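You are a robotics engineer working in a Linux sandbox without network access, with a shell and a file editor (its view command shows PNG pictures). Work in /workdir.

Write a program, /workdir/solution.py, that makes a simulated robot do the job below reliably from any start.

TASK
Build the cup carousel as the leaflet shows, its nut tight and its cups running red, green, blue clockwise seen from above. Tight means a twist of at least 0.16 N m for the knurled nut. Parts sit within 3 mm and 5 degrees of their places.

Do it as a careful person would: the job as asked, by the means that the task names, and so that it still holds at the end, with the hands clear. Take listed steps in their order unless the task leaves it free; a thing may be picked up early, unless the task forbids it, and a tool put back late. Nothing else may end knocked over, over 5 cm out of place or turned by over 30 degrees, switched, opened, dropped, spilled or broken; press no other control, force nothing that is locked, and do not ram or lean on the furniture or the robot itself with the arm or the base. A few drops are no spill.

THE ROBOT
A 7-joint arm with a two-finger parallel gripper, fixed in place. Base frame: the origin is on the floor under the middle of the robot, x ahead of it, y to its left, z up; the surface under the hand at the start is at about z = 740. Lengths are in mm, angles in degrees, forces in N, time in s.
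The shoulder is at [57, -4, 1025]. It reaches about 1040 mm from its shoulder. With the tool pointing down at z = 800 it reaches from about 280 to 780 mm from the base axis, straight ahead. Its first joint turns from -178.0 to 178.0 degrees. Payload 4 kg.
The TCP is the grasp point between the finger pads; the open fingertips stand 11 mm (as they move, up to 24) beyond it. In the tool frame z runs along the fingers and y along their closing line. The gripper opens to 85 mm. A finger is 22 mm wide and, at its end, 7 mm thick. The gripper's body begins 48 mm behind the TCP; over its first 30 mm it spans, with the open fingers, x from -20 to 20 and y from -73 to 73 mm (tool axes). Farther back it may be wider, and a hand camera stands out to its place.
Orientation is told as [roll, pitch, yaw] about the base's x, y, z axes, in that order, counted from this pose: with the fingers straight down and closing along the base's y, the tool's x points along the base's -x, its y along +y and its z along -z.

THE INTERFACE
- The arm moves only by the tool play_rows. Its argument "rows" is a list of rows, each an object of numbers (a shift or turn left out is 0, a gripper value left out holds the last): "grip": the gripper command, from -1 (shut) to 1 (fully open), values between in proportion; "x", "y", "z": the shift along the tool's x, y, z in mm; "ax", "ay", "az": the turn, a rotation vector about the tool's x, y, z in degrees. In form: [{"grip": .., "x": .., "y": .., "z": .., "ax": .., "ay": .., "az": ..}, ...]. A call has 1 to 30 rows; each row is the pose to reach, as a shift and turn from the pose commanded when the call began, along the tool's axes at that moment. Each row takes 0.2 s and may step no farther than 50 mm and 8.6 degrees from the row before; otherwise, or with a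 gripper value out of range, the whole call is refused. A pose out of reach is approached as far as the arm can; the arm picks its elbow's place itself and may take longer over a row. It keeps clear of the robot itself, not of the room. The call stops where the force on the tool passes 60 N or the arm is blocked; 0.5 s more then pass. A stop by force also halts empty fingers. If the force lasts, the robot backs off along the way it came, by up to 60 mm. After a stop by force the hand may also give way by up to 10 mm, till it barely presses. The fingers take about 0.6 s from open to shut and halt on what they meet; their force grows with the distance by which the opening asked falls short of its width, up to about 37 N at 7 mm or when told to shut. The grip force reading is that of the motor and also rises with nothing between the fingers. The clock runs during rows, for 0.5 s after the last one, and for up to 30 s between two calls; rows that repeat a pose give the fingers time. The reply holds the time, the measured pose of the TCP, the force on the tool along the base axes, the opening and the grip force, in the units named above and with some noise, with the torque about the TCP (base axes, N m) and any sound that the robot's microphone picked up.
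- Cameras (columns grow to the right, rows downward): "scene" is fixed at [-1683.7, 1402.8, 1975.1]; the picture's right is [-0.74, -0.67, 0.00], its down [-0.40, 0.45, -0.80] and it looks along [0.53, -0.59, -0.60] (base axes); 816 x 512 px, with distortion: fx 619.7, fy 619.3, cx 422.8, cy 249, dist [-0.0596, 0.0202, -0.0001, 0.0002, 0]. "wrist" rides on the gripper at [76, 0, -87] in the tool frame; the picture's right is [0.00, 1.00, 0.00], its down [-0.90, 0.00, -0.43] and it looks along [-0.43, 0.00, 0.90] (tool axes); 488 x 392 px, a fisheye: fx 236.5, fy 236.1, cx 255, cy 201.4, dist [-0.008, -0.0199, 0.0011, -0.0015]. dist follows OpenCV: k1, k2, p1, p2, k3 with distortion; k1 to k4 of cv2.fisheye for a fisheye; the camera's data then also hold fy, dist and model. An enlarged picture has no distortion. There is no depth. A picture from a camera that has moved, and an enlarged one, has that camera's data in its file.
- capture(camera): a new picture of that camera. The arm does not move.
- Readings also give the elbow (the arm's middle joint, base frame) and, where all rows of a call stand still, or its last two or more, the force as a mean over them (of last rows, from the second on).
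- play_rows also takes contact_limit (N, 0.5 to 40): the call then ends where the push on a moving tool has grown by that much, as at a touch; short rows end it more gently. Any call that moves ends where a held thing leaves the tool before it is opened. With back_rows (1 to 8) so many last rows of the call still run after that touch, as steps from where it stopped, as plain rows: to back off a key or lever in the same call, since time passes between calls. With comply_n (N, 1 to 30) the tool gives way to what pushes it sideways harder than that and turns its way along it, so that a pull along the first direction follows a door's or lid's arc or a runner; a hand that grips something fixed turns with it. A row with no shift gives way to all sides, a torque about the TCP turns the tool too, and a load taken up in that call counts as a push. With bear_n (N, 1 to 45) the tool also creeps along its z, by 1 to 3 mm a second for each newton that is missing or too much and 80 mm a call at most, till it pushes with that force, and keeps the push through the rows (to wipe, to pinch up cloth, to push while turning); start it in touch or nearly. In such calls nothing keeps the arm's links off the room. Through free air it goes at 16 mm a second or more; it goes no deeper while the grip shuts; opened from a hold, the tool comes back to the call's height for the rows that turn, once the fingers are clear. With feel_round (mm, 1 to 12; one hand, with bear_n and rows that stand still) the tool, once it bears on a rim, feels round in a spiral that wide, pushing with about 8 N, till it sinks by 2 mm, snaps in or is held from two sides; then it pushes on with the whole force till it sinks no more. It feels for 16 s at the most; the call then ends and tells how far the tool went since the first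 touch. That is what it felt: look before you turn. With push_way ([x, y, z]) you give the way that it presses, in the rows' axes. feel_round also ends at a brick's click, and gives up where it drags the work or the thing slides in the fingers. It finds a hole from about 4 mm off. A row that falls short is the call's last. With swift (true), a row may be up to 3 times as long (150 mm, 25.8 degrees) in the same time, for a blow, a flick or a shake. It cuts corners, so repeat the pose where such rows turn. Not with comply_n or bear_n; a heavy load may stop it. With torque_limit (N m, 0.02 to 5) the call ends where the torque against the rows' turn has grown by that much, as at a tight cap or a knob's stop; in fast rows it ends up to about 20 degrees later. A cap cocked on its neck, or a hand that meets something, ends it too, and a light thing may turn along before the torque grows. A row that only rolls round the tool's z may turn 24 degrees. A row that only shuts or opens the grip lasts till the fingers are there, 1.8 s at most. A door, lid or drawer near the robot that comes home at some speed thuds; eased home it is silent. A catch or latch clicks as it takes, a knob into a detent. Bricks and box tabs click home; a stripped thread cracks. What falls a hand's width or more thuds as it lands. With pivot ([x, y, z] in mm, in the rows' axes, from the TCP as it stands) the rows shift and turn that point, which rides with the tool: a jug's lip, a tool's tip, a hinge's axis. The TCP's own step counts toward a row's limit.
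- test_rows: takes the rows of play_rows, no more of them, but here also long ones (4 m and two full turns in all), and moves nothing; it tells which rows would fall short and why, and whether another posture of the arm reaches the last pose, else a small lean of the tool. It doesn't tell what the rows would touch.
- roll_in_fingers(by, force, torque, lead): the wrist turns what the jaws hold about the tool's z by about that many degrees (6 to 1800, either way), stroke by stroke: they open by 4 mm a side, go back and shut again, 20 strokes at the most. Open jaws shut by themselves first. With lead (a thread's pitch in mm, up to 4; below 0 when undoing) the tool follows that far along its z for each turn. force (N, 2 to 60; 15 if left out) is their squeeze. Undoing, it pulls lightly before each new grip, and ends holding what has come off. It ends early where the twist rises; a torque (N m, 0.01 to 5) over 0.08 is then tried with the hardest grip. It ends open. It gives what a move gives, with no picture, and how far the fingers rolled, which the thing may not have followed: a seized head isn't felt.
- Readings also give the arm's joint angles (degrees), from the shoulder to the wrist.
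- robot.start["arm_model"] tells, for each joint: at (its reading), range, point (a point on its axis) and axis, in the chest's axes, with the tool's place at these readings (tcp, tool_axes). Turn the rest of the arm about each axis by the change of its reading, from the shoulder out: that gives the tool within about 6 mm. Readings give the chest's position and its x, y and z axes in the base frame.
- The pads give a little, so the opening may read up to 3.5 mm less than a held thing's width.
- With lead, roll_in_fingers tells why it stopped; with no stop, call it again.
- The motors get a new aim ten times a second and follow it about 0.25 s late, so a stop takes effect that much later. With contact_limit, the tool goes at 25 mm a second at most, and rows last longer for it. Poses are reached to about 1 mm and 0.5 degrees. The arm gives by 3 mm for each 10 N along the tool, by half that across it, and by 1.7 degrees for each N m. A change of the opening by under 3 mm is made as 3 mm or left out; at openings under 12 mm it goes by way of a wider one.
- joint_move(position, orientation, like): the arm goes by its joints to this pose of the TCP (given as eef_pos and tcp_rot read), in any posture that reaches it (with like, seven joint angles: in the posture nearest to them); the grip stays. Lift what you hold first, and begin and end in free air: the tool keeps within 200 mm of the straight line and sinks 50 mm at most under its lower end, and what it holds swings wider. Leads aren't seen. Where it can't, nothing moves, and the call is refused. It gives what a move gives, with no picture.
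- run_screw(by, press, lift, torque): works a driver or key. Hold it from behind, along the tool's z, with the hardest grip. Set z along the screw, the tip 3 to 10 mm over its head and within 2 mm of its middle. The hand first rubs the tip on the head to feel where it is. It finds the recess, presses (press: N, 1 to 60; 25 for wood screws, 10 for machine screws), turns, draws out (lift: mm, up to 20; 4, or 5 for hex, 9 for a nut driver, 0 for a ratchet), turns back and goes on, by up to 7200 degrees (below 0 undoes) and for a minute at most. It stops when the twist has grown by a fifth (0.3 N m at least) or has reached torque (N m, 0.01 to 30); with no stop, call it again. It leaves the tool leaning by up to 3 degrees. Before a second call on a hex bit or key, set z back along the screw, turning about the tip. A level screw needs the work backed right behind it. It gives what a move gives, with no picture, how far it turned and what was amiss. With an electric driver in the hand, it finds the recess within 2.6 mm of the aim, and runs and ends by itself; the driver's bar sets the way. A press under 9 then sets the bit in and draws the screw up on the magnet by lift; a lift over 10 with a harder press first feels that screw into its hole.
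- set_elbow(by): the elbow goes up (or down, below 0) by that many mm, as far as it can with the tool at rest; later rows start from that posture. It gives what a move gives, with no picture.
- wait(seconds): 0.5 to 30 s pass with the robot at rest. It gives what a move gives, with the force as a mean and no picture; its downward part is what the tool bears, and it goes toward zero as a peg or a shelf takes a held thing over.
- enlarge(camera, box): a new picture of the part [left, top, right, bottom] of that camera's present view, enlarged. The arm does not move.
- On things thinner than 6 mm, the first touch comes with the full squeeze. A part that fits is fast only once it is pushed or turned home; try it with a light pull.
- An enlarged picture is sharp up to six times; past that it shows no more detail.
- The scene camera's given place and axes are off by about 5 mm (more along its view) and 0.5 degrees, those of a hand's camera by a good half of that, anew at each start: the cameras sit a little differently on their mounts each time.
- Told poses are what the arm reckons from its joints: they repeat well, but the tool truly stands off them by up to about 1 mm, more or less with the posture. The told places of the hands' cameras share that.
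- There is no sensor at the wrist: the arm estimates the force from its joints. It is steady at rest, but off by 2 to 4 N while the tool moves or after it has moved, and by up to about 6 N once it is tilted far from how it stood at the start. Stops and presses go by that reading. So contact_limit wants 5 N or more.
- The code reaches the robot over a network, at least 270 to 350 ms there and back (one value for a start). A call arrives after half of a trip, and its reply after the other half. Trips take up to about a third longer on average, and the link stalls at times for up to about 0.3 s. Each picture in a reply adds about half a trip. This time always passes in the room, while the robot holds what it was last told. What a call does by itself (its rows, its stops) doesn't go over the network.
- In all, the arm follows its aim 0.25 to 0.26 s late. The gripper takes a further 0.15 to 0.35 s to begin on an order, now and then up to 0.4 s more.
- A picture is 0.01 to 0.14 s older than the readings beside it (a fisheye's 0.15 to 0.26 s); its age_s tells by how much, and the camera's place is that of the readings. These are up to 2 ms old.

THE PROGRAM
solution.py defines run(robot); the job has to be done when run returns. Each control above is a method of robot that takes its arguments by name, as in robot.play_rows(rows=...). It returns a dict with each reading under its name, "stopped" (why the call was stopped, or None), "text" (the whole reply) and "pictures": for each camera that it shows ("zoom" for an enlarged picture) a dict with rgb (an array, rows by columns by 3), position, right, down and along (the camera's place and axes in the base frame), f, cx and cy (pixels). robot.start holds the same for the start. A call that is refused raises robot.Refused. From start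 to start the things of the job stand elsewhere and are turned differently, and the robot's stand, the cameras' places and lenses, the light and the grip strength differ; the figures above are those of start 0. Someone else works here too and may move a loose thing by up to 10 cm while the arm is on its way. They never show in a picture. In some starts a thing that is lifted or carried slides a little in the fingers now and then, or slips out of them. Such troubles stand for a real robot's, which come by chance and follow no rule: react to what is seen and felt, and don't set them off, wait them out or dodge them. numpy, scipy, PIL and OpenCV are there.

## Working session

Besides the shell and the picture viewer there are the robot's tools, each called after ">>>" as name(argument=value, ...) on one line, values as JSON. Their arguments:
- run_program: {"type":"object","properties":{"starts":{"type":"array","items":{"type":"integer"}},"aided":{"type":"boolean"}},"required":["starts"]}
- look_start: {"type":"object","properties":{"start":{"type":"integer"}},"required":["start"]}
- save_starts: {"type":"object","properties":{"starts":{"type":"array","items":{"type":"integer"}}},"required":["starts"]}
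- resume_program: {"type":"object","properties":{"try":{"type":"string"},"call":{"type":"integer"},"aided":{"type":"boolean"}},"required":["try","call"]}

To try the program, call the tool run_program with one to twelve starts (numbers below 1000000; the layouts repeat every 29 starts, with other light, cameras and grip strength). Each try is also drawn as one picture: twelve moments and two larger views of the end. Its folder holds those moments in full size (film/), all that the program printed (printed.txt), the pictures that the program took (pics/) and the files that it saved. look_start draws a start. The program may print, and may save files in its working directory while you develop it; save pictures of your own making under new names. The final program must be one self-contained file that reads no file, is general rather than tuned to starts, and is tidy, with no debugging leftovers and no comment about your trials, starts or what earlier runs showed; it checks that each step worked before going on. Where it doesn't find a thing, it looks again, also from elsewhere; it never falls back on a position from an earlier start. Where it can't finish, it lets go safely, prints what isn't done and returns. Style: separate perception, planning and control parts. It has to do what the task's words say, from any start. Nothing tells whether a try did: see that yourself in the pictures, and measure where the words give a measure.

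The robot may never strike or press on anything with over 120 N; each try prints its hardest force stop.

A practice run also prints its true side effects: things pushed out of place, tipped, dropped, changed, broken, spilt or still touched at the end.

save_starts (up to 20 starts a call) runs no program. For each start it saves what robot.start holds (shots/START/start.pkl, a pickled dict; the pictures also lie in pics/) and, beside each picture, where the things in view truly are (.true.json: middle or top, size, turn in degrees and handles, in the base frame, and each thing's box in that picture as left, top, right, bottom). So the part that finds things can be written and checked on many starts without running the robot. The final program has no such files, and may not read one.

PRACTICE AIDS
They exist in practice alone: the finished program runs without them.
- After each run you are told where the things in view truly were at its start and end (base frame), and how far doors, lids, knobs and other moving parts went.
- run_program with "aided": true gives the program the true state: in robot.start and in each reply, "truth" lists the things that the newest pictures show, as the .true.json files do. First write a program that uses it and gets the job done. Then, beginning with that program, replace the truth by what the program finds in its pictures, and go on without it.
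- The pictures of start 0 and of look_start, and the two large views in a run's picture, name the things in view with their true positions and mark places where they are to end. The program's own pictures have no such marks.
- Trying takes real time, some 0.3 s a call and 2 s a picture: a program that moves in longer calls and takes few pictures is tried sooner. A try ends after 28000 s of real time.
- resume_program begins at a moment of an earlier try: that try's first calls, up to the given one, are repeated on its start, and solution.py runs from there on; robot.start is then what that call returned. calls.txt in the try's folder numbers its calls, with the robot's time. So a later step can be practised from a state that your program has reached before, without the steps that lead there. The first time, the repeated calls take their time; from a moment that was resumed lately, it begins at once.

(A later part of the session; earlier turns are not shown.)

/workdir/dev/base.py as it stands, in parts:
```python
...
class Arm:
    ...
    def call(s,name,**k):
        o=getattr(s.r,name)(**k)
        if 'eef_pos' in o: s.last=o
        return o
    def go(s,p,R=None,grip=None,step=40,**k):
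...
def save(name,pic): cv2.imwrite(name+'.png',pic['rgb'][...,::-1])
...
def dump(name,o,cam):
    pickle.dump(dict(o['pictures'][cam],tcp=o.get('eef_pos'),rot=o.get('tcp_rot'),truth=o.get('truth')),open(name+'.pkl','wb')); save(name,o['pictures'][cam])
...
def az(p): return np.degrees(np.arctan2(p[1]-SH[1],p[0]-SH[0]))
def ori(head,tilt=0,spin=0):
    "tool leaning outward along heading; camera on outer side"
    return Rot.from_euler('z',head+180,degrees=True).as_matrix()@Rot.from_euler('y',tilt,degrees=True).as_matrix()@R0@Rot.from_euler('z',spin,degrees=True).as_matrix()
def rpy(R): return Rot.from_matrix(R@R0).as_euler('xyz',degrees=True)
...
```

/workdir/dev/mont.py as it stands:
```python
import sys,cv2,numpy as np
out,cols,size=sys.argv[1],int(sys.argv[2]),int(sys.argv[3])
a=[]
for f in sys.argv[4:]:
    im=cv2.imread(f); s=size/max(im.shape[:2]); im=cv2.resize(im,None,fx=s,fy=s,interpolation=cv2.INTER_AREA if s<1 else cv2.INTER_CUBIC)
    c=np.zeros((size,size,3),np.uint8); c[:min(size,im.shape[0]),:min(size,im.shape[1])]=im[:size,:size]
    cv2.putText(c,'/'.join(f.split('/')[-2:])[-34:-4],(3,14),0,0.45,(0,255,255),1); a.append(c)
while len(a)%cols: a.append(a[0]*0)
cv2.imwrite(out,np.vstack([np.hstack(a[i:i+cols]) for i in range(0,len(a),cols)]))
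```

```bash
cd /workdir; cat > dev/geo.py <<'E'
import numpy as np,cv2,pickle
from scipy.spatial.transform import Rotation as Rot
from scipy.optimize import least_squares
from scipy.ndimage import gaussian_filter1d
class V:
    def __init__(s,pic,m=np.zeros(6)):
        s.pic=pic; s.rgb=pic['rgb'].astype(np.float32); s.set(m)
    def set(s,m):
        p=s.pic; C=np.c_[p['right'],p['down'],p['along']]; u,_,vt=np.linalg.svd(C); C=u@vt
        s.pos=p['position']+C@m[:3]; s.C=C@Rot.from_rotvec(m[3:],degrees=True).as_matrix(); return s
    def proj(s,P):
        q=(P-s.pos)@s.C; p=s.pic
        return np.stack([p['cx']+p['f']*q[...,0]/q[...,2],p['cy']+p['f']*q[...,1]/q[...,2]],-1)
    def hit(s,uv,z):
        p=s.pic; d=np.c_[(uv[:,0]-p['cx'])/p['f'],(uv[:,1]-p['cy'])/p['f'],np.ones(len(uv))]@s.C.T
        return s.pos+d*((z-s.pos[2])/d[:,2])[:,None]
    def samp(s,P):
        uv=s.proj(P).astype(np.float32)
        return cv2.remap(s.rgb,uv[...,0],uv[...,1],cv2.INTER_LINEAR,borderValue=(np.nan,)*3)
    def edges(s,c,r,w,n=120,pol=0):
        t=np.arange(n)*2*np.pi/n; d=np.c_[np.cos(t),np.sin(t),0*t]; ss=np.linspace(-w,w,61)
        P=c+d[:,None]*(r+ss)[None,:,None]; I=s.samp(P)
        px=np.linalg.norm(s.pos-c)/s.pic['f']
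        g=gaussian_filter1d(I,max(0.7,0.8*px/(ss[1]-ss[0])),axis=1,order=1,mode='nearest')
        g=np.linalg.norm(g,axis=2) if pol==0 else pol*g.sum(2)
        ok=np.isfinite(g).all(1); g=np.nan_to_num(g); k=g.argmax(1); ok&=(k>0)&(k<60); k=np.clip(k,1,59); i=np.arange(n)
        a,b,cc=g[i,k-1],g[i,k],g[i,k+1]; o=0.5*(a-cc)/(a-2*b+cc-1e-9)
        return s.proj(c+d*(r+ss[k]+o*(ss[1]-ss[0]))[:,None])[ok]
def load(f): return pickle.load(open(f+'.pkl','rb'))
E
cat > /tmp/f.py <<'E'
import sys; sys.path.insert(0,'dev')
from geo import *
d='runs/006_start0/'
names=['cal%d'%i for i in range(10)]+['base0','base1','base2','base3']
vs=[V(load(d+n)) for n in names]
x=np.r_[np.zeros(6),577,318,752.5,56]
for w in (5,3,1.5,1.5):
    E=[v.set(x[:6]).edges(x[6:9],x[9],w) for v in vs]
    def res(x): return np.concatenate([np.linalg.norm(v.set(x[:6]).hit(e,x[8])[:,:2]-x[6:8],axis=1)-x[9] for v,e in zip(vs,E)])
    r=least_squares(res,x,loss='cauchy',f_scale=0.4); x=r.x; print(x.round(2),np.median(abs(r.fun)))
for n,v,e in zip(names,vs,E):
    v.set(x[:6])
    r=least_squares(lambda y:np.linalg.norm(v.hit(e,y[2])[:,:2]-y[:2],axis=1)-x[9],x[6:9],loss='cauchy',f_scale=0.2)
    print(n,(r.x-x[6:9]).round(2),np.median(abs(r.fun)).round(3),len(e))
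np.save('/tmp/m0.npy',x)
E
python3 /tmp/f.py; head -5 runs/006_start0/printed.txt
```

```text
[-9.6000e-01  1.4600e+00 -3.3800e+00  1.5000e-01 -0.0000e+00 -1.6000e-01
  5.7776e+02  3.1887e+02  7.5625e+02  5.5610e+01] 0.07628960932964546
[-9.5000e-01  1.4700e+00 -3.4000e+00  1.6000e-01 -0.0000e+00 -1.5000e-01
  5.7776e+02  3.1887e+02  7.5627e+02  5.5610e+01] 0.07683157171695498
[-9.5000e-01  1.4700e+00 -3.4000e+00  1.5000e-01 -0.0000e+00 -1.5000e-01
  5.7776e+02  3.1887e+02  7.5627e+02  5.5610e+01] 0.07574663961612771
[-9.5000e-01  1.4700e+00 -3.4000e+00  1.5000e-01 -0.0000e+00 -1.5000e-01
  5.7776e+02  3.1887e+02  7.5627e+02  5.5610e+01] 0.07583206070614068
cal0 [ 0.06 -0.01 -0.09] 0.047 120
cal1 [-0.04 -0.03  0.01] 0.053 120
cal2 [-0.12  0.05  0.07] 0.058 120
cal3 [-0.02 -0.01  0.06] 0.039 120
cal4 [-0.1  -0.1   0.13] 0.064 120
cal5 [ 0.17 -0.08  0.21] 0.062 120
cal6 [-0.04 -0.1   0.01] 0.031 120
cal7 [-0.04 -0.   -0.21] 0.037 120
cal8 [ 0.12  0.06 -0.16] 0.039 120
cal9 [ 0.1  -0.03  0.03] 0.055 120
base0 [ 0.12  0.05 -0.28] 0.041 120
base1 [-0.04 -0.07 -0.02] 0.051 120
base2 [-0.45 -0.02 -0.38] 0.046 120
base3 [-0.39 -0.2   0.45] 0.09 120
0 [552.4, 302.1, 880.0] [0.2, 0.0, -148.4] [31.3, 44.4, -0.5, 71.2, 0.6, 64.4, -0.3] None
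1 [551.7, 303.5, 880.6] [0.2, 0.0, -68.3] [21.2, 46.2, -20.6, 70.9, 16.3, 65.5, 69.0] None
2 [552.4, 302.9, 879.7] [0.1, 0.1, 11.4] [12.7, 50.7, -39.5, 70.1, 31.5, 69.8, 139.1] None
3 [551.9, 302.5, 879.6] [0.2, 0.1, 131.7] [41.4, 45.1, 19.2, 71.7, -14.6, 65.7, -69.7] None
4 [552.4, 303.4, 880.6] [0.0, -0.4, 51.6] [50.3, 47.7, 37.8, 72.7, -29.3, 68.8, -139.9] None
```

```bash
cd /workdir; cat > /tmp/f.py <<'E'
import sys; sys.path.insert(0,'dev')
from geo import *
d='runs/006_start0/'
m=np.load('/tmp/m0.npy')[:6]
def fit(tag,names,c,r,ws=(3,1.5,0.8,0.6),n=120):
    vs=[V(load(d+n),m) for n in names]; x=np.r_[c,r].astype(float)
    for w in ws:
        E=[v.edges(x[:3],x[3],w) for v in vs]
        rr=least_squares(lambda x:np.concatenate([np.linalg.norm(v.hit(e,x[2])[:,:2]-x[:2],axis=1)-x[3] for v,e in zip(vs,E)]),x,loss='cauchy',f_scale=0.15); x=rr.x
    print(tag,x.round(2),'med',np.median(abs(rr.fun)).round(3),'in',(abs(rr.fun)<.25).sum(),'/',n*len(vs)); return x
B=['base0','base1','base2','base3']
fit('rim',B,[577.8,318.9,755],71.5)
TT=['turntable0','turntable1','turntable3']
t=fit('tt rim',TT,[729.7,197.8,750],84)
TH=['turntablehub0','turntablehub1','turntablehub3']
fit('tt hub',TH,[*t[:2],764],17,(1.5,.8,.5)); fit('tt bore',TH,[*t[:2],764],8.5,(1.,.8,.5))
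for a in range(3):
  for off in (0,90):
    an=np.radians(-48+off+120*a); p=fit('pocket',TT,[t[0]+56*np.cos(an),t[1]+56*np.sin(an),t[2]],21); print('   ',np.hypot(*(p-t)[:2]),np.degrees(np.arctan2(*(p-t)[1::-1])))
CC=['cage0','cage1','cage3'];CH=['cagehub0','cagehub1','cagehub3']
c=fit('cage rim',CC,[453.7,550.8,745],59)
fit('cage hub',CH,[*c[:2],755.5],15,(1.5,.8,.5)); fit('cage bore',CH,[*c[:2],755.5],9.,(1.,.8,.5))
for a in range(2):
  for off in (0,30):
    an=np.radians(-44+off+60*a); p=fit('hole',CC,[c[0]+42.5*np.cos(an),c[1]+42.5*np.sin(an),c[2]],11); print('   ',np.hypot(*(p-c)[:2]),np.degrees(np.arctan2(*(p-c)[1::-1])))
n=fit('nut',['nut0','nut1','nut2'],[299.5,316.5,756],14.5,(1.5,.8,.5))
fit('nut hole',['nut0','nut1','nut2'],n[:3],4.2,(.6,.5,.4)); fit('nut ch',['nut0','nut1','nut2'],n[:3],5.1,(.4,.4,.4))
E
python3 /tmp/f.py; d=runs/006_start0; python3 dev/mont.py /tmp/a.png 3 488 $d/{stud3,stud2,turntablehub3,turntablehub1,cagehub3,cagehub1}.png
```

```text
rim [577.8  318.87 753.88  71.74] med 0.094 in 431 / 480
tt rim [729.51 197.43 748.83  83.79] med 0.115 in 316 / 360
tt hub [729.3  197.28 762.59  16.92] med 0.109 in 316 / 360
tt bore [729.25 197.25 762.5    8.23] med 0.073 in 357 / 360
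pocket [765.62 156.05 749.69  20.44] med 0.222 in 195 / 360
    54.913447369689884 -48.89048502094277
pocket [771.55 236.55 746.77  21.68] med 0.188 in 228 / 360
    57.42249861678615 42.946330002479236
pocket [747.17 250.35 750.68  20.02] med 0.243 in 181 / 360
    55.786528241263 71.55035297234996
pocket [677.9  214.51 749.45  21.5 ] med 0.227 in 195 / 360
    54.3668973478707 161.68666451597537
pocket [674.36 187.31 749.35  20.22] med 0.23 in 200 / 360
    56.076361495188884 -169.60938833082545
pocket [741.39 141.95 747.44  21.22] med 0.245 in 184 / 360
    56.73556352999928 -77.91409484992873
cage rim [453.12 549.72 745.44  58.55] med 0.1 in 318 / 360
cage hub [452.9  549.62 755.24  14.49] med 0.089 in 309 / 360
cage bore [452.97 549.63 755.04   9.13] med 0.047 in 340 / 360
hole [483.07 520.79 744.8   10.56] med 0.059 in 295 / 360
    41.63749763535742 -44.00460035399676
hole [495.35 539.18 745.01  11.94] med 0.246 in 183 / 360
    43.526496825072705 -14.016002261065365
hole [493.19 561.37 744.76  10.55] med 0.047 in 356 / 360
    41.726023669460815 16.213939004189
hole [482.05 579.78 746.41  11.49] med 0.224 in 198 / 360
    41.71823529372231 46.10456802787232
nut [298.64 316.38 755.7   14.57] med 0.163 in 265 / 360
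nut hole [298.63 316.28 754.82   4.33] med 0.044 in 343 / 360
nut ch [298.62 316.27 755.69   5.15] med 0.041 in 354 / 360
```

View /tmp/a.png

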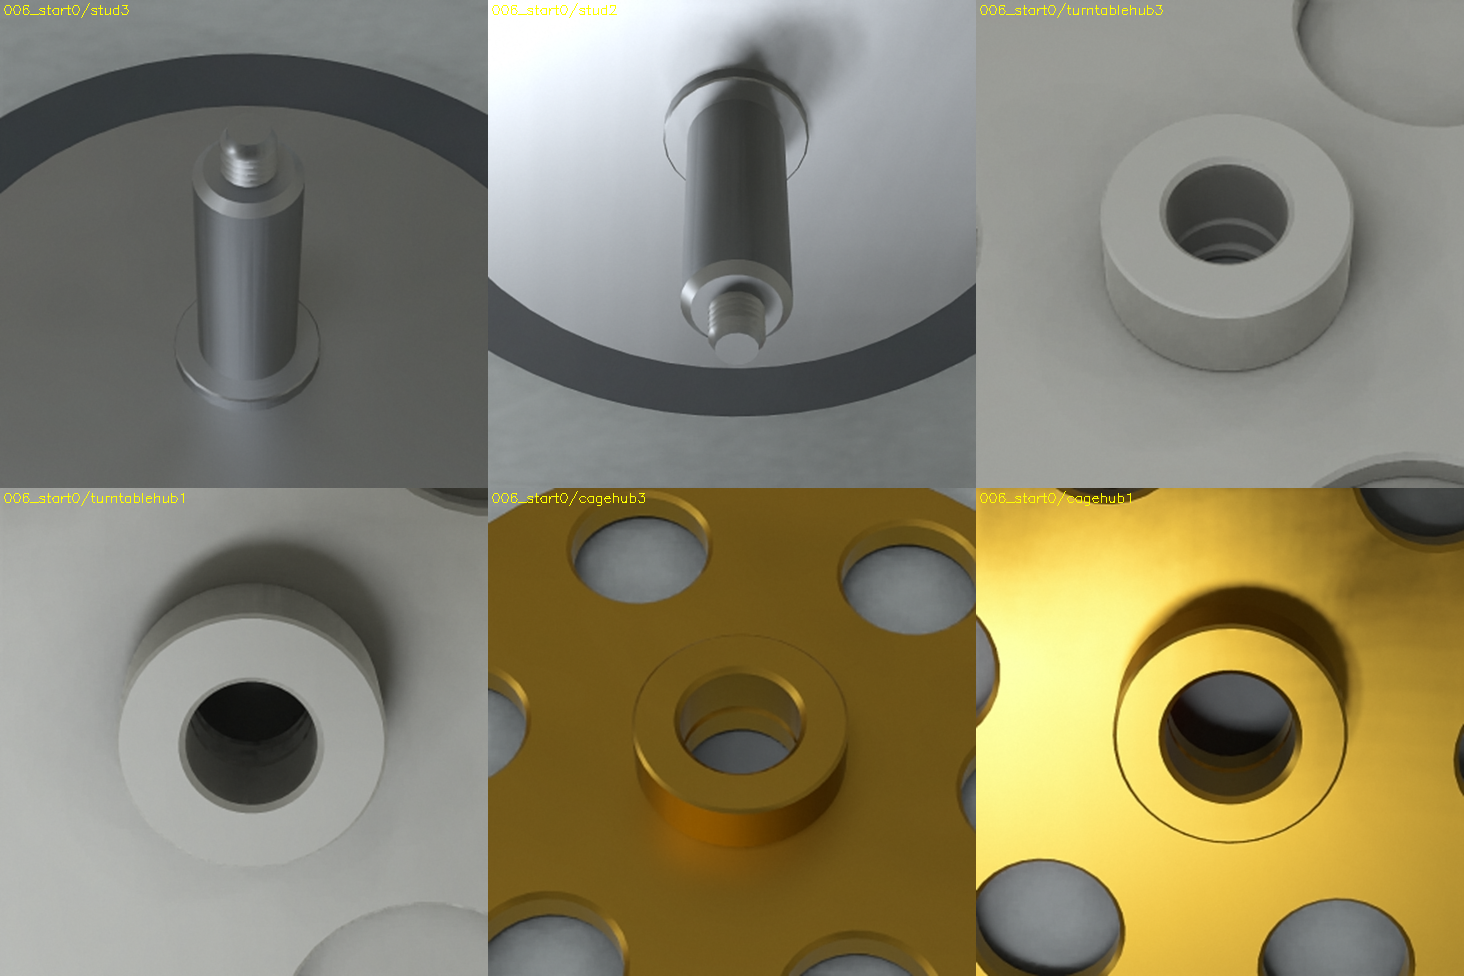

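```bash
cd /workdir; d=runs/006_start0; python3 - <<'E'
import pickle
for n in ['cage3','cup0','cup1','cup2','nut0']:
    p=pickle.load(open('runs/006_start0/'+n+'.pkl','rb')); print(n,p['position'],[t['centre'] for t in p['truth'] if 'cup' in t['name']])
E
cat dev/base.py > solution.py; cat >> solution.py <<'E'
def show(t,o): print(t,o['clock'],o['eef_pos'],o['tcp_rot'],'F',o['contact_force'],'T',o['ft_torque'],o['finger_gap'],o['finger_force'],o['stopped'])
def run(robot):
    a=Arm(robot)
    T={}
    for t in robot.start['truth']: T.setdefault(t['name'],[]).append(np.array(t['centre']))
    p=np.array([480,300,1080.])
    o=a.call('joint_move',position=list(p),orientation=list(rpy(ori(az(p),0))),like=[az(p),15,0,90,0,50,0])
    q=np.array([470,400,800.]);R=ori(az(q))
    show('go',a.go(q,R))
    show('wait',a.call('wait',seconds=.5))
    show('wait',a.call('wait',seconds=2))
    for i in range(4): show('fix',a.go(q,R))
    for d in (0.2,0.2,0.2,0.2,0.2,-0.2,-0.2,-.2,-.2,-.2,-.2): show('x%g'%d,a.call('play_rows',rows=[dict(x=d)]))
    for g in (1,0.3,-0.2,-0.4,-1):
        show('g%g'%g,a.call('play_rows',rows=[dict(grip=g)]))
        a.go([470,400,772],R)
        o=a.go([470,400,745],R,step=1,contact_limit=6);show('touch',o); print(o['text'].split('\n')[-3:],list(o))
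        show('wait',a.call('wait',seconds=.5))
        show('still',a.call('play_rows',rows=[dict(z=0)]*2))
        show('up',a.go([470,400,780],R))
    a.go([470,400,880],R,grip=0)
    c=T['carousel base'][0]
    a.go([c[0],c[1],880],R); show('at',a.go([c[0],c[1],800],R,step=15))
    show('shut',a.call('play_rows',rows=[dict(grip=-1)]))
    show('wait',a.call('wait',seconds=.5))
    show('lift',a.go([c[0],c[1],812],R,step=1,contact_limit=30))
    show('wait',a.call('wait',seconds=.5))
    show('move',a.go([c[0]-20,c[1]-10,812],R,step=2,contact_limit=20))
    show('down',a.go([c[0]-20,c[1]-10,800],R,step=1))
    show('open',a.call('play_rows',rows=[dict(grip=0)]))
    a.go(a.p+[0,0,100]); robot.capture(camera='wrist')
E
```

```text
cage3 [372.5 436.9 958.9] [[477.0, 140.0, 762.0], [566.0, 88.0, 762.0], [430.0, 258.0, 762.0]]
cup0 [462.1 134.4 983.1] [[477.0, 140.0, 762.0], [566.0, 88.0, 762.0], [430.0, 258.0, 762.0]]
cup1 [544.7 162.5 950.4] [[477.0, 140.0, 762.0], [566.0, 88.0, 762.0], [430.0, 258.0, 762.0]]
cup2 [600.6 182.  915. ] [[522.0, 52.0, 762.0], [566.0, 88.0, 762.0], [430.0, 258.0, 762.0]]
nut0 [287.6 302.  967.4] [[522.0, 52.0, 762.0], [566.0, 88.0, 762.0], [430.0, 258.0, 762.0]]
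```

>>> run_program(starts=[0], aided=true)

```text
start 0: the program ran to its end; ended at 112 s after 61 calls; force stops 0; side effects: none; picture: runs/007_start0/film.png
truly, at the start (base frame, mm): carousel base middle [577.0, 318.0, 775.0], turned -132.0 degrees; ball cage middle [453.0, 550.0, 748.0], turned -44.0 degrees; bearing ball middle [301.0, 420.0, 761.0], turned -49.0 degrees; bearing ball middle [329.0, 388.0, 761.0], turned -49.0 degrees; bearing ball middle [356.0, 357.0, 761.0], turned -49.0 degrees; bearing ball middle [332.0, 447.0, 761.0], turned -49.0 degrees; bearing ball middle [360.0, 416.0, 761.0], turned -49.0 degrees; bearing ball middle [388.0, 384.0, 761.0], turned -49.0 degrees; turntable middle [729.0, 197.0, 752.0], turned -48.0 degrees; sorting cup middle [477.0, 140.0, 762.0], turned 80.0 degrees; sorting cup middle [566.0, 88.0, 762.0], turned 165.0 degrees; sorting cup middle [430.0, 258.0, 762.0], turned -156.0 degrees; knurled nut middle [299.0, 316.0, 748.0], turned 38.0 degrees
truly, at the end (base frame, mm): carousel base middle [556.0, 308.0, 775.0], turned -132.0 degrees; ball cage middle [453.0, 550.0, 748.0], turned -44.0 degrees; bearing ball middle [301.0, 420.0, 761.0], turned -49.0 degrees; bearing ball middle [329.0, 388.0, 761.0], turned -49.0 degrees; bearing ball middle [356.0, 357.0, 761.0], turned -49.0 degrees; bearing ball middle [332.0, 447.0, 761.0], turned -49.0 degrees; bearing ball middle [360.0, 416.0, 761.0], turned -49.0 degrees; bearing ball middle [388.0, 384.0, 761.0], turned -49.0 degrees; turntable middle [729.0, 197.0, 752.0], turned -48.0 degrees; sorting cup middle [477.0, 140.0, 762.0], turned 80.0 degrees; sorting cup middle [566.0, 88.0, 762.0], turned 165.0 degrees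; sorting cup middle [430.0, 258.0, 762.0], turned -156.0 degrees; knurled nut middle [299.0, 316.0, 748.0], turned 38.0 degrees; ball rest middle [344.0, 402.0, 747.0], turned -49.0 degrees; leaflet middle [687.0, 586.0, 873.0], turned -47.0 degrees
nts allow a turn about the tool's z of", 'chest position', 'chest axes', 'stopped in row 13', 'truth', 'pictures']
wait 71.5 [469.9, 400.4, 764.0] [0.0, -0.3, -135.5] F [0.4, 0.8, 1.0] T [-0.11, 0.19, -0.14] 25.2 0.1 None
still 72.8 [469.9, 400.4, 764.0] [0.0, -0.3, -135.5] F [0.4, 0.8, 0.9] T [-0.11, 0.19, -0.14] 25.2 0.0 None
up 74.0 [469.1, 399.6, 779.7] [0.0, 0.2, -136.0] F [1.4, -1.1, -1.0] T [0.14, 0.31, -0.2] 25.2 0.1 None
g-1 75.5 [469.3, 399.7, 779.6] [0.0, 0.2, -136.0] F [1.3, -1.3, -0.9] T [0.16, 0.31, -0.21] 0.0 27.7 None
touch 80.0 [470.1, 399.8, 763.9] [0.0, -0.3, -135.5] F [-0.9, 1.1, -0.9] T [-0.27, -0.1, -0.12] 0.0 27.2 stopped in row 13: the force on the tool changed by as much as was asked; the commanded pose now lies on the row's line, as far along as the tool got
['chest position: [-0.1, 0.1, 1024.8]', 'chest axes: [[1.0, 0.0, 0.0], [0.0, 1.0, 0.0], [0.0, 0.0, 1.0]]', "stopped in row 13: the force on the tool changed by as much as was asked; the commanded pose now lies on the row's line, as far along as the tool got"] ['stopped', 'text', 'clock', 'eef_pos', 'tcp_rot', 'contact_force', 'ft_torque', 'finger_gap', 'finger_force', 'joint angles', 'elbow', "joints allow a turn about the tool's z of", 'chest position', 'chest axes', 'stopped in row 13', 'truth', 'pictures']
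wait 81.4 [470.1, 399.9, 763.9] [0.0, -0.3, -135.5] F [-0.9, 1.3, -0.8] T [-0.29, -0.1, -0.12] 0.0 27.9 None
still 82.7 [470.1, 399.9, 763.9] [0.0, -0.3, -135.5] F [-0.8, 1.3, -0.9] T [-0.3, -0.08, -0.12] 0.0 27.5 None
up 83.7 [470.0, 399.9, 779.3] [0.0, 0.3, -136.0] F [-0.5, 0.7, -0.8] T [-0.13, 0.12, -0.22] 0.0 28.2 None
at 89.1 [577.9, 317.4, 800.4] [0.4, 0.1, -135.9] F [1.5, 0.9, 0.3] T [-0.23, 0.31, -0.1] 42.8 0.0 None
shut 90.6 [577.6, 318.6, 800.4] [0.3, 0.1, -135.8] F [-1.1, 2.3, -0.8] T [-0.12, 0.23, -0.18] 16.0 36.3 None
wait 92.0 [577.6, 318.6, 800.4] [0.2, 0.1, -135.8] F [-1.6, 2.2, -0.4] T [-0.13, 0.24, 0.01] 16.0 36.8 None
lift 95.3 [576.7, 316.8, 803.7] [0.2, -0.2, -135.4] F [-0.4, 0.5, -18.4] T [-0.18, 0.06, -0.15] 16.0 37.1 None
wait 96.7 [576.7, 316.8, 803.9] [0.2, -0.1, -135.4] F [0.1, 0.9, -19.2] T [-0.23, 0.07, -0.14] 16.0 36.6 None
move 100.0 [560.8, 309.8, 827.3] [-0.6, 0.8, -135.7] F [3.3, 0.6, -0.6] T [-0.01, 0.52, 0.1] 16.7 0.1 None
down 106.6 [559.2, 310.8, 826.0] [0.3, 0.7, -135.9] F [-3.1, -1.0, 35.6] T [-0.27, 0.49, -0.03] 7.5 36.8 None
open 109.4 [559.1, 310.5, 826.5] [0.2, 0.5, -135.9] F [0.9, 1.5, -1.7] T [-0.19, 0.25, -0.1] 42.2 0.1 None
```

```bash
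cd /workdir; cut -c1-250 runs/007_start0/printed.txt
```

```text
go 10.6 [470.9, 400.0, 800.5] [0.1, 0.3, -135.9] F [0.6, 1.7, 0.3] T [-0.31, 0.28, 0.16] 85.3 0.0 None
wait 11.9 [470.7, 399.7, 800.5] [0.0, 0.4, -136.0] F [0.3, 1.2, -0.9] T [-0.19, 0.23, 0.12] 85.3 0.0 None
wait 14.8 [470.6, 399.7, 800.4] [0.0, 0.4, -136.0] F [0.3, 1.2, -0.8] T [-0.2, 0.24, 0.12] 85.3 0.0 None
fix 15.9 [469.8, 400.9, 799.1] [0.0, -0.2, -135.5] F [1.0, 0.9, 0.5] T [-0.17, 0.36, 0.17] 85.3 0.1 None
fix 17.0 [470.2, 398.9, 801.0] [0.0, -0.1, -136.0] F [-0.5, 0.4, -0.3] T [-0.12, 0.09, 0.06] 85.3 0.1 None
fix 18.1 [470.1, 400.8, 800.0] [0.0, -0.1, -135.4] F [-0.3, 0.8, 0.7] T [-0.11, 0.09, 0.11] 85.3 0.0 None
fix 19.2 [469.6, 400.0, 799.7] [0.0, -0.1, -135.9] F [-0.4, 1.4, -2.6] T [-0.17, 0.09, 0.04] 85.3 0.0 None
x0.2 20.3 [469.7, 400.0, 799.7] [0.0, -0.1, -135.9] F [-0.3, 1.5, -2.5] T [-0.18, 0.11, 0.03] 85.3 0.1 None
x0.2 21.3 [469.7, 400.0, 799.7] [0.0, -0.1, -135.9] F [-0.4, 1.2, -2.5] T [-0.14, 0.09, 0.03] 85.3 0.0 None
x0.2 22.4 [470.4, 400.8, 799.7] [0.0, -0.1, -135.9] F [-0.3, 0.9, -2.1] T [-0.13, 0.06, -0.01] 85.3 0.0 None
x0.2 23.5 [470.3, 400.8, 799.7] [0.0, -0.1, -135.9] F [-0.2, 0.9, -2.0] T [-0.12, 0.08, -0.01] 85.3 0.1 None
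x0.2 24.5 [470.3, 400.8, 799.7] [0.0, -0.1, -135.9] F [-0.3, 1.0, -2.1] T [-0.13, 0.07, 0.0] 85.3 0.0 None
x-0.2 25.8 [470.3, 400.8, 799.7] [0.0, -0.1, -135.9] F [-0.4, 1.0, -2.0] T [-0.13, 0.06, -0.01] 85.3 0.1 None
x-0.2 26.8 [470.3, 400.8, 799.7] [0.0, -0.1, -135.9] F [-0.2, 1.0, -2.2] T [-0.13, 0.08, 0.0] 85.3 0.0 None
x-0.2 27.9 [470.3, 400.8, 799.7] [0.0, -0.1, -135.9] F [-0.3, 1.0, -2.2] T [-0.14, 0.07, -0.01] 85.3 0.1 None
x-0.2 28.9 [469.4, 400.1, 799.8] [0.0, -0.1, -135.9] F [0.5, 0.4, 0.4] T [-0.04, 0.24, 0.01] 85.3 0.0 None
x-0.2 30.1 [469.5, 400.1, 799.9] [0.0, -0.1, -135.9] F [0.5, 0.1, 0.2] T [0.0, 0.25, 0.01] 85.3 0.1 None
x-0.2 31.2 [469.5, 400.1, 799.9] [0.0, -0.1, -135.9] F [0.4, -0.1, 0.3] T [0.02, 0.24, 0.01] 85.3 0.0 None
g1 32.2 [469.5, 400.1, 799.9] [0.0, -0.1, -135.9] F [0.6, 0.1, 0.3] T [0.0, 0.26, 0.01] 85.3 0.1 None
touch 39.5 [470.3, 400.4, 750.7] [0.0, 0.0, -136.0] F [0.7, 1.0, -0.2] T [-0.12, 0.29, 0.07] 85.3 0.6 stopped in row 26: the force on the tool changed by as much as was asked; the commanded pose now lies on the row's line, as far along as the tool go
['chest position: [-0.1, 0.1, 1024.8]', 'chest axes: [[1.0, 0.0, 0.0], [0.0, 1.0, 0.0], [0.0, 0.0, 1.0]]', "stopped in row 26: the force on the tool changed by as much as was asked; the commanded pose now lies on the row's line, as far along as the t
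wait 40.9 [470.3, 400.5, 750.8] [0.0, 0.1, -135.9] F [0.7, 1.1, -0.7] T [-0.12, 0.28, 0.06] 85.3 0.3 None
still 42.2 [470.3, 400.5, 750.8] [0.0, 0.1, -135.9] F [0.9, 1.3, -0.5] T [-0.15, 0.3, 0.07] 85.3 0.6 None
up 43.3 [470.0, 399.3, 780.0] [0.0, 0.1, -136.0] F [0.4, 0.8, -2.2] T [-0.19, 0.15, -0.09] 85.3 0.2 None
g0.3 44.8 [470.1, 399.6, 779.9] [0.0, 0.1, -135.9] F [0.0, 0.3, -0.7] T [-0.09, 0.05, -0.12] 55.1 0.1 None
touch 50.1 [470.1, 399.6, 759.9] [0.0, 0.1, -135.4] F [0.0, 0.2, 1.2] T [0.01, 0.26, 0.07] 55.1 0.1 stopped in row 17: the force on the tool changed by as much as was asked; the commanded pose now lies on the row's line, as far along as the tool got
['chest position: [-0.1, 0.1, 1024.8]', 'chest axes: [[1.0, 0.0, 0.0], [0.0, 1.0, 0.0], [0.0, 0.0, 1.0]]', "stopped in row 17: the force on the tool changed by as much as was asked; the commanded pose now lies on the row's line, as far along as the t
wait 51.5 [470.3, 399.8, 759.9] [0.0, 0.1, -135.4] F [0.4, 0.5, 0.5] T [0.0, 0.29, 0.08] 55.1 0.0 None
still 52.7 [470.3, 399.8, 759.9] [0.0, 0.1, -135.4] F [0.1, 0.6, 0.6] T [0.0, 0.23, 0.07] 55.1 0.2 None
up 53.8 [469.7, 400.3, 780.1] [0.0, 0.0, -136.0] F [1.2, 1.3, -1.6] T [0.02, 0.19, 0.09] 55.1 0.0 None
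g-0.2 55.5 [469.6, 400.5, 779.7] [0.0, -0.1, -136.0] F [0.3, 1.1, -0.6] T [0.03, 0.06, 0.07] 34.0 0.1 None
touch 60.4 [470.5, 399.9, 763.0] [0.0, -0.1, -135.5] F [0.5, 0.0, 0.1] T [-0.04, 0.07, -0.12] 34.3 0.0 stopped in row 14: the force on the tool changed by as much as was asked; the commanded pose now lies on the row's line, as far along as the tool g
['chest position: [-0.1, 0.1, 1024.8]', 'chest axes: [[1.0, 0.0, 0.0], [0.0, 1.0, 0.0], [0.0, 0.0, 1.0]]', "stopped in row 14: the force on the tool changed by as much as was asked; the commanded pose now lies on the row's line, as far along as the t
wait 61.7 [470.6, 400.0, 763.0] [0.0, -0.1, -135.5] F [0.9, 0.2, -0.1] T [-0.05, 0.1, -0.12] 34.3 0.0 None
still 63.0 [470.6, 400.0, 763.0] [0.0, -0.1, -135.5] F [0.9, 0.1, -0.4] T [-0.05, 0.11, -0.12] 34.3 0.1 None
up 64.0 [469.8, 399.2, 779.8] [0.0, 0.1, -136.0] F [-0.4, 1.0, -0.9] T [-0.26, -0.07, -0.1] 34.0 0.0 None
g-0.4 65.6 [470.0, 399.7, 779.6] [0.0, 0.2, -136.0] F [1.2, 1.4, 0.2] T [-0.22, 0.15, -0.05] 25.2 0.0 None
touch 70.2 [469.8, 400.4, 764.1] [0.0, -0.3, -135.5] F [0.0, 0.6, 1.2] T [-0.1, 0.15, -0.15] 25.2 0.0 stopped in row 13: the force on the tool changed by as much as was asked; the commanded pose now lies on the row's line, as far along as the tool go
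['chest position: [-0.1, 0.1, 1024.8]', 'chest axes: [[1.0, 0.0, 0.0], [0.0, 1.0, 0.0], [0.0, 0.0, 1.0]]', "stopped in row 13: the force on the tool changed by as much as was asked; the commanded pose now lies on the row's line, as far along as the t
wait 71.5 [469.9, 400.4, 764.0] [0.0, -0.3, -135.5] F [0.4, 0.8, 1.0] T [-0.11, 0.19, -0.14] 25.2 0.1 None
still 72.8 [469.9, 400.4, 764.0] [0.0, -0.3, -135.5] F [0.4, 0.8, 0.9] T [-0.11, 0.19, -0.14] 25.2 0.0 None
up 74.0 [469.1, 399.6, 779.7] [0.0, 0.2, -136.0] F [1.4, -1.1, -1.0] T [0.14, 0.31, -0.2] 25.2 0.1 None
g-1 75.5 [469.3, 399.7, 779.6] [0.0, 0.2, -136.0] F [1.3, -1.3, -0.9] T [0.16, 0.31, -0.21] 0.0 27.7 None
touch 80.0 [470.1, 399.8, 763.9] [0.0, -0.3, -135.5] F [-0.9, 1.1, -0.9] T [-0.27, -0.1, -0.12] 0.0 27.2 stopped in row 13: the force on the tool changed by as much as was asked; the commanded pose now lies on the row's line, as far along as the tool
['chest position: [-0.1, 0.1, 1024.8]', 'chest axes: [[1.0, 0.0, 0.0], [0.0, 1.0, 0.0], [0.0, 0.0, 1.0]]', "stopped in row 13: the force on the tool changed by as much as was asked; the commanded pose now lies on the row's line, as far along as the t
wait 81.4 [470.1, 399.9, 763.9] [0.0, -0.3, -135.5] F [-0.9, 1.3, -0.8] T [-0.29, -0.1, -0.12] 0.0 27.9 None
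still 82.7 [470.1, 399.9, 763.9] [0.0, -0.3, -135.5] F [-0.8, 1.3, -0.9] T [-0.3, -0.08, -0.12] 0.0 27.5 None
up 83.7 [470.0, 399.9, 779.3] [0.0, 0.3, -136.0] F [-0.5, 0.7, -0.8] T [-0.13, 0.12, -0.22] 0.0 28.2 None
at 89.1 [577.9, 317.4, 800.4] [0.4, 0.1, -135.9] F [1.5, 0.9, 0.3] T [-0.23, 0.31, -0.1] 42.8 0.0 None
shut 90.6 [577.6, 318.6, 800.4] [0.3, 0.1, -135.8] F [-1.1, 2.3, -0.8] T [-0.12, 0.23, -0.18] 16.0 36.3 None
wait 92.0 [577.6, 318.6, 800.4] [0.2, 0.1, -135.8] F [-1.6, 2.2, -0.4] T [-0.13, 0.24, 0.01] 16.0 36.8 None
lift 95.3 [576.7, 316.8, 803.7] [0.2, -0.2, -135.4] F [-0.4, 0.5, -18.4] T [-0.18, 0.06, -0.15] 16.0 37.1 None
wait 96.7 [576.7, 316.8, 803.9] [0.2, -0.1, -135.4] F [0.1, 0.9, -19.2] T [-0.23, 0.07, -0.14] 16.0 36.6 None
move 100.0 [560.8, 309.8, 827.3] [-0.6, 0.8, -135.7] F [3.3, 0.6, -0.6] T [-0.01, 0.52, 0.1] 16.7 0.1 None
down 106.6 [559.2, 310.8, 826.0] [0.3, 0.7, -135.9] F [-3.1, -1.0, 35.6] T [-0.27, 0.49, -0.03] 7.5 36.8 None
open 109.4 [559.1, 310.5, 826.5] [0.2, 0.5, -135.9] F [0.9, 1.5, -1.7] T [-0.19, 0.25, -0.1] 42.2 0.1 None
```

```bash
cd /workdir; cat dev/base.py > solution.py; cat >> solution.py <<'E'
def run(robot):
    a=Arm(robot)
    def spot(h): return np.array([60+390*np.cos(np.radians(h)),390*np.sin(np.radians(h)),1100.])
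    a.go([*a.p[:2],1100])
    for k,h in enumerate((65,35,5,-25)):
        R=ori(h,30)
        if k==0: o=a.call('joint_move',position=list(spot(h)),orientation=list(rpy(R)),like=[h,-10,0,110,0,50,0])
        else: o=a.go(spot(h),R,step=30)
        o=a.call('wait',seconds=.5)
        print(h,o['eef_pos'],o['joint angles'],o['stopped'])
        dump('s%d'%k,robot.capture(camera='wrist'),'wrist')
        dump('e%d'%k,robot.enlarge(camera='wrist',box=[135,15,375,255]),'zoom')
E
```

```text
(no output)
```

>>> run_program(starts=[2,8], aided=true)

```text
start 2: the program ran to its end; ended at 25 s after 17 calls; force stops 0; side effects: none; picture: runs/008_start2/film.png
truly, at the start (base frame, mm): carousel base middle [646.0, -123.0, 775.0], turned -137.0 degrees; ball cage middle [854.0, -32.0, 748.0], turned -121.0 degrees; bearing ball middle [738.0, 99.0, 761.0], turned -121.0 degrees; bearing ball middle [717.0, 63.0, 761.0], turned -121.0 degrees; bearing ball middle [774.0, 77.0, 761.0], turned -121.0 degrees; bearing ball middle [753.0, 41.0, 761.0], turned -121.0 degrees; bearing ball middle [731.0, 5.0, 761.0], turned -121.0 degrees; turntable middle [391.0, -337.0, 752.0], turned -28.0 degrees; sorting cup middle [471.0, -119.0, 762.0], turned -139.0 degrees; sorting cup middle [559.0, -25.0, 762.0], turned -12.0 degrees; sorting cup middle [754.0, 205.0, 762.0], turned 117.0 degrees; knurled nut middle [678.0, -289.0, 748.0], turned 36.0 degrees
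truly, at the end (base frame, mm): carousel base middle [646.0, -123.0, 775.0], turned -137.0 degrees; ball cage middle [854.0, -32.0, 748.0], turned -121.0 degrees; bearing ball middle [738.0, 99.0, 761.0], turned -121.0 degrees; bearing ball middle [717.0, 63.0, 761.0], turned -121.0 degrees; bearing ball middle [695.0, 27.0, 761.0], turned -121.0 degrees; bearing ball middle [774.0, 77.0, 761.0], turned -121.0 degrees; bearing ball middle [753.0, 41.0, 761.0], turned -121.0 degrees; bearing ball middle [731.0, 5.0, 761.0], turned -121.0 degrees; turntable middle [391.0, -337.0, 752.0], turned -28.0 degrees; sorting cup middle [471.0, -119.0, 762.0], turned -139.0 degrees; sorting cup middle [559.0, -25.0, 762.0], turned -12.0 degrees; sorting cup middle [754.0, 205.0, 762.0], turned 117.0 degrees; knurled nut middle [678.0, -289.0, 748.0], turned 36.0 degrees
65 [224.9, 353.8, 1100.3] [61.1, -9.7, -3.2, 112.8, -0.8, 46.7, 0.9] None
35 [379.7, 223.6, 1099.2] [49.0, -10.1, 11.9, 113.2, 3.7, 47.0, -3.4] None
5 [448.4, 34.1, 1100.1] [33.0, -11.5, 22.6, 113.6, 9.1, 47.1, -9.2] None
-25 [413.3, -164.7, 1100.4] [19.2, -13.4, 34.4, 113.5, 15.9, 48.9, -15.7] None

start 8: the program ran to its end; ended at 24 s after 17 calls; force stops 0; side effects: none; picture: runs/008_start8/film.png
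truly, at the start (base frame, mm): carousel base middle [526.0, 253.0, 775.0], turned -92.0 degrees; ball cage middle [726.0, 451.0, 748.0], turned -144.0 degrees; bearing ball middle [534.0, 498.0, 761.0], turned -112.0 degrees; bearing ball middle [518.0, 459.0, 761.0], turned -112.0 degrees; bearing ball middle [503.0, 420.0, 761.0], turned -112.0 degrees; bearing ball middle [573.0, 483.0, 761.0], turned -112.0 degrees; bearing ball middle [557.0, 443.0, 761.0], turned -112.0 degrees; bearing ball middle [542.0, 404.0, 761.0], turned -112.0 degrees; turntable middle [640.0, 35.0, 752.0], turned -89.0 degrees; sorting cup middle [709.0, -135.0, 762.0], turned 95.0 degrees; sorting cup middle [562.0, -96.0, 762.0], turned 154.0 degrees; sorting cup middle [775.0, 637.0, 762.0], turned -152.0 degrees; knurled nut middle [510.0, 87.0, 748.0], turned -167.0 degrees; ball rest middle [538.0, 451.0, 747.0], turned -112.0 degrees
truly, at the end (base frame, mm): carousel base middle [526.0, 253.0, 775.0], turned -92.0 degrees; ball cage middle [726.0, 451.0, 748.0], turned -144.0 degrees; bearing ball middle [534.0, 498.0, 761.0], turned -112.0 degrees; bearing ball middle [518.0, 459.0, 761.0], turned -112.0 degrees; bearing ball middle [503.0, 420.0, 761.0], turned -112.0 degrees; bearing ball middle [573.0, 483.0, 761.0], turned -112.0 degrees; bearing ball middle [557.0, 443.0, 761.0], turned -112.0 degrees; bearing ball middle [542.0, 404.0, 761.0], turned -112.0 degrees; turntable middle [640.0, 35.0, 752.0], turned -89.0 degrees; sorting cup middle [709.0, -135.0, 762.0], turned 95.0 degrees; sorting cup middle [562.0, -96.0, 762.0], turned 154.0 degrees; sorting cup middle [775.0, 637.0, 762.0], turned -152.0 degrees; knurled nut middle [510.0, 87.0, 748.0], turned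 -167.0 degrees
65 [224.4, 353.4, 1100.1] [62.1, -9.6, -2.2, 112.7, -1.0, 47.1, 1.2] None
35 [379.3, 223.7, 1100.0] [46.7, -10.4, 9.6, 113.4, 3.8, 46.5, -3.6] None
5 [447.6, 33.7, 1100.0] [33.5, -11.4, 22.9, 113.4, 9.3, 47.7, -9.3] None
-25 [413.2, -165.1, 1099.4] [19.6, -13.5, 35.0, 113.7, 15.9, 48.6, -16.0] None
```

```bash
cd /workdir; python3 dev/mont.py /tmp/a.png 4 440 runs/008_start2/{s,e}?.png runs/008_start8/{s,e}?.png
```

```text
(no output)
```

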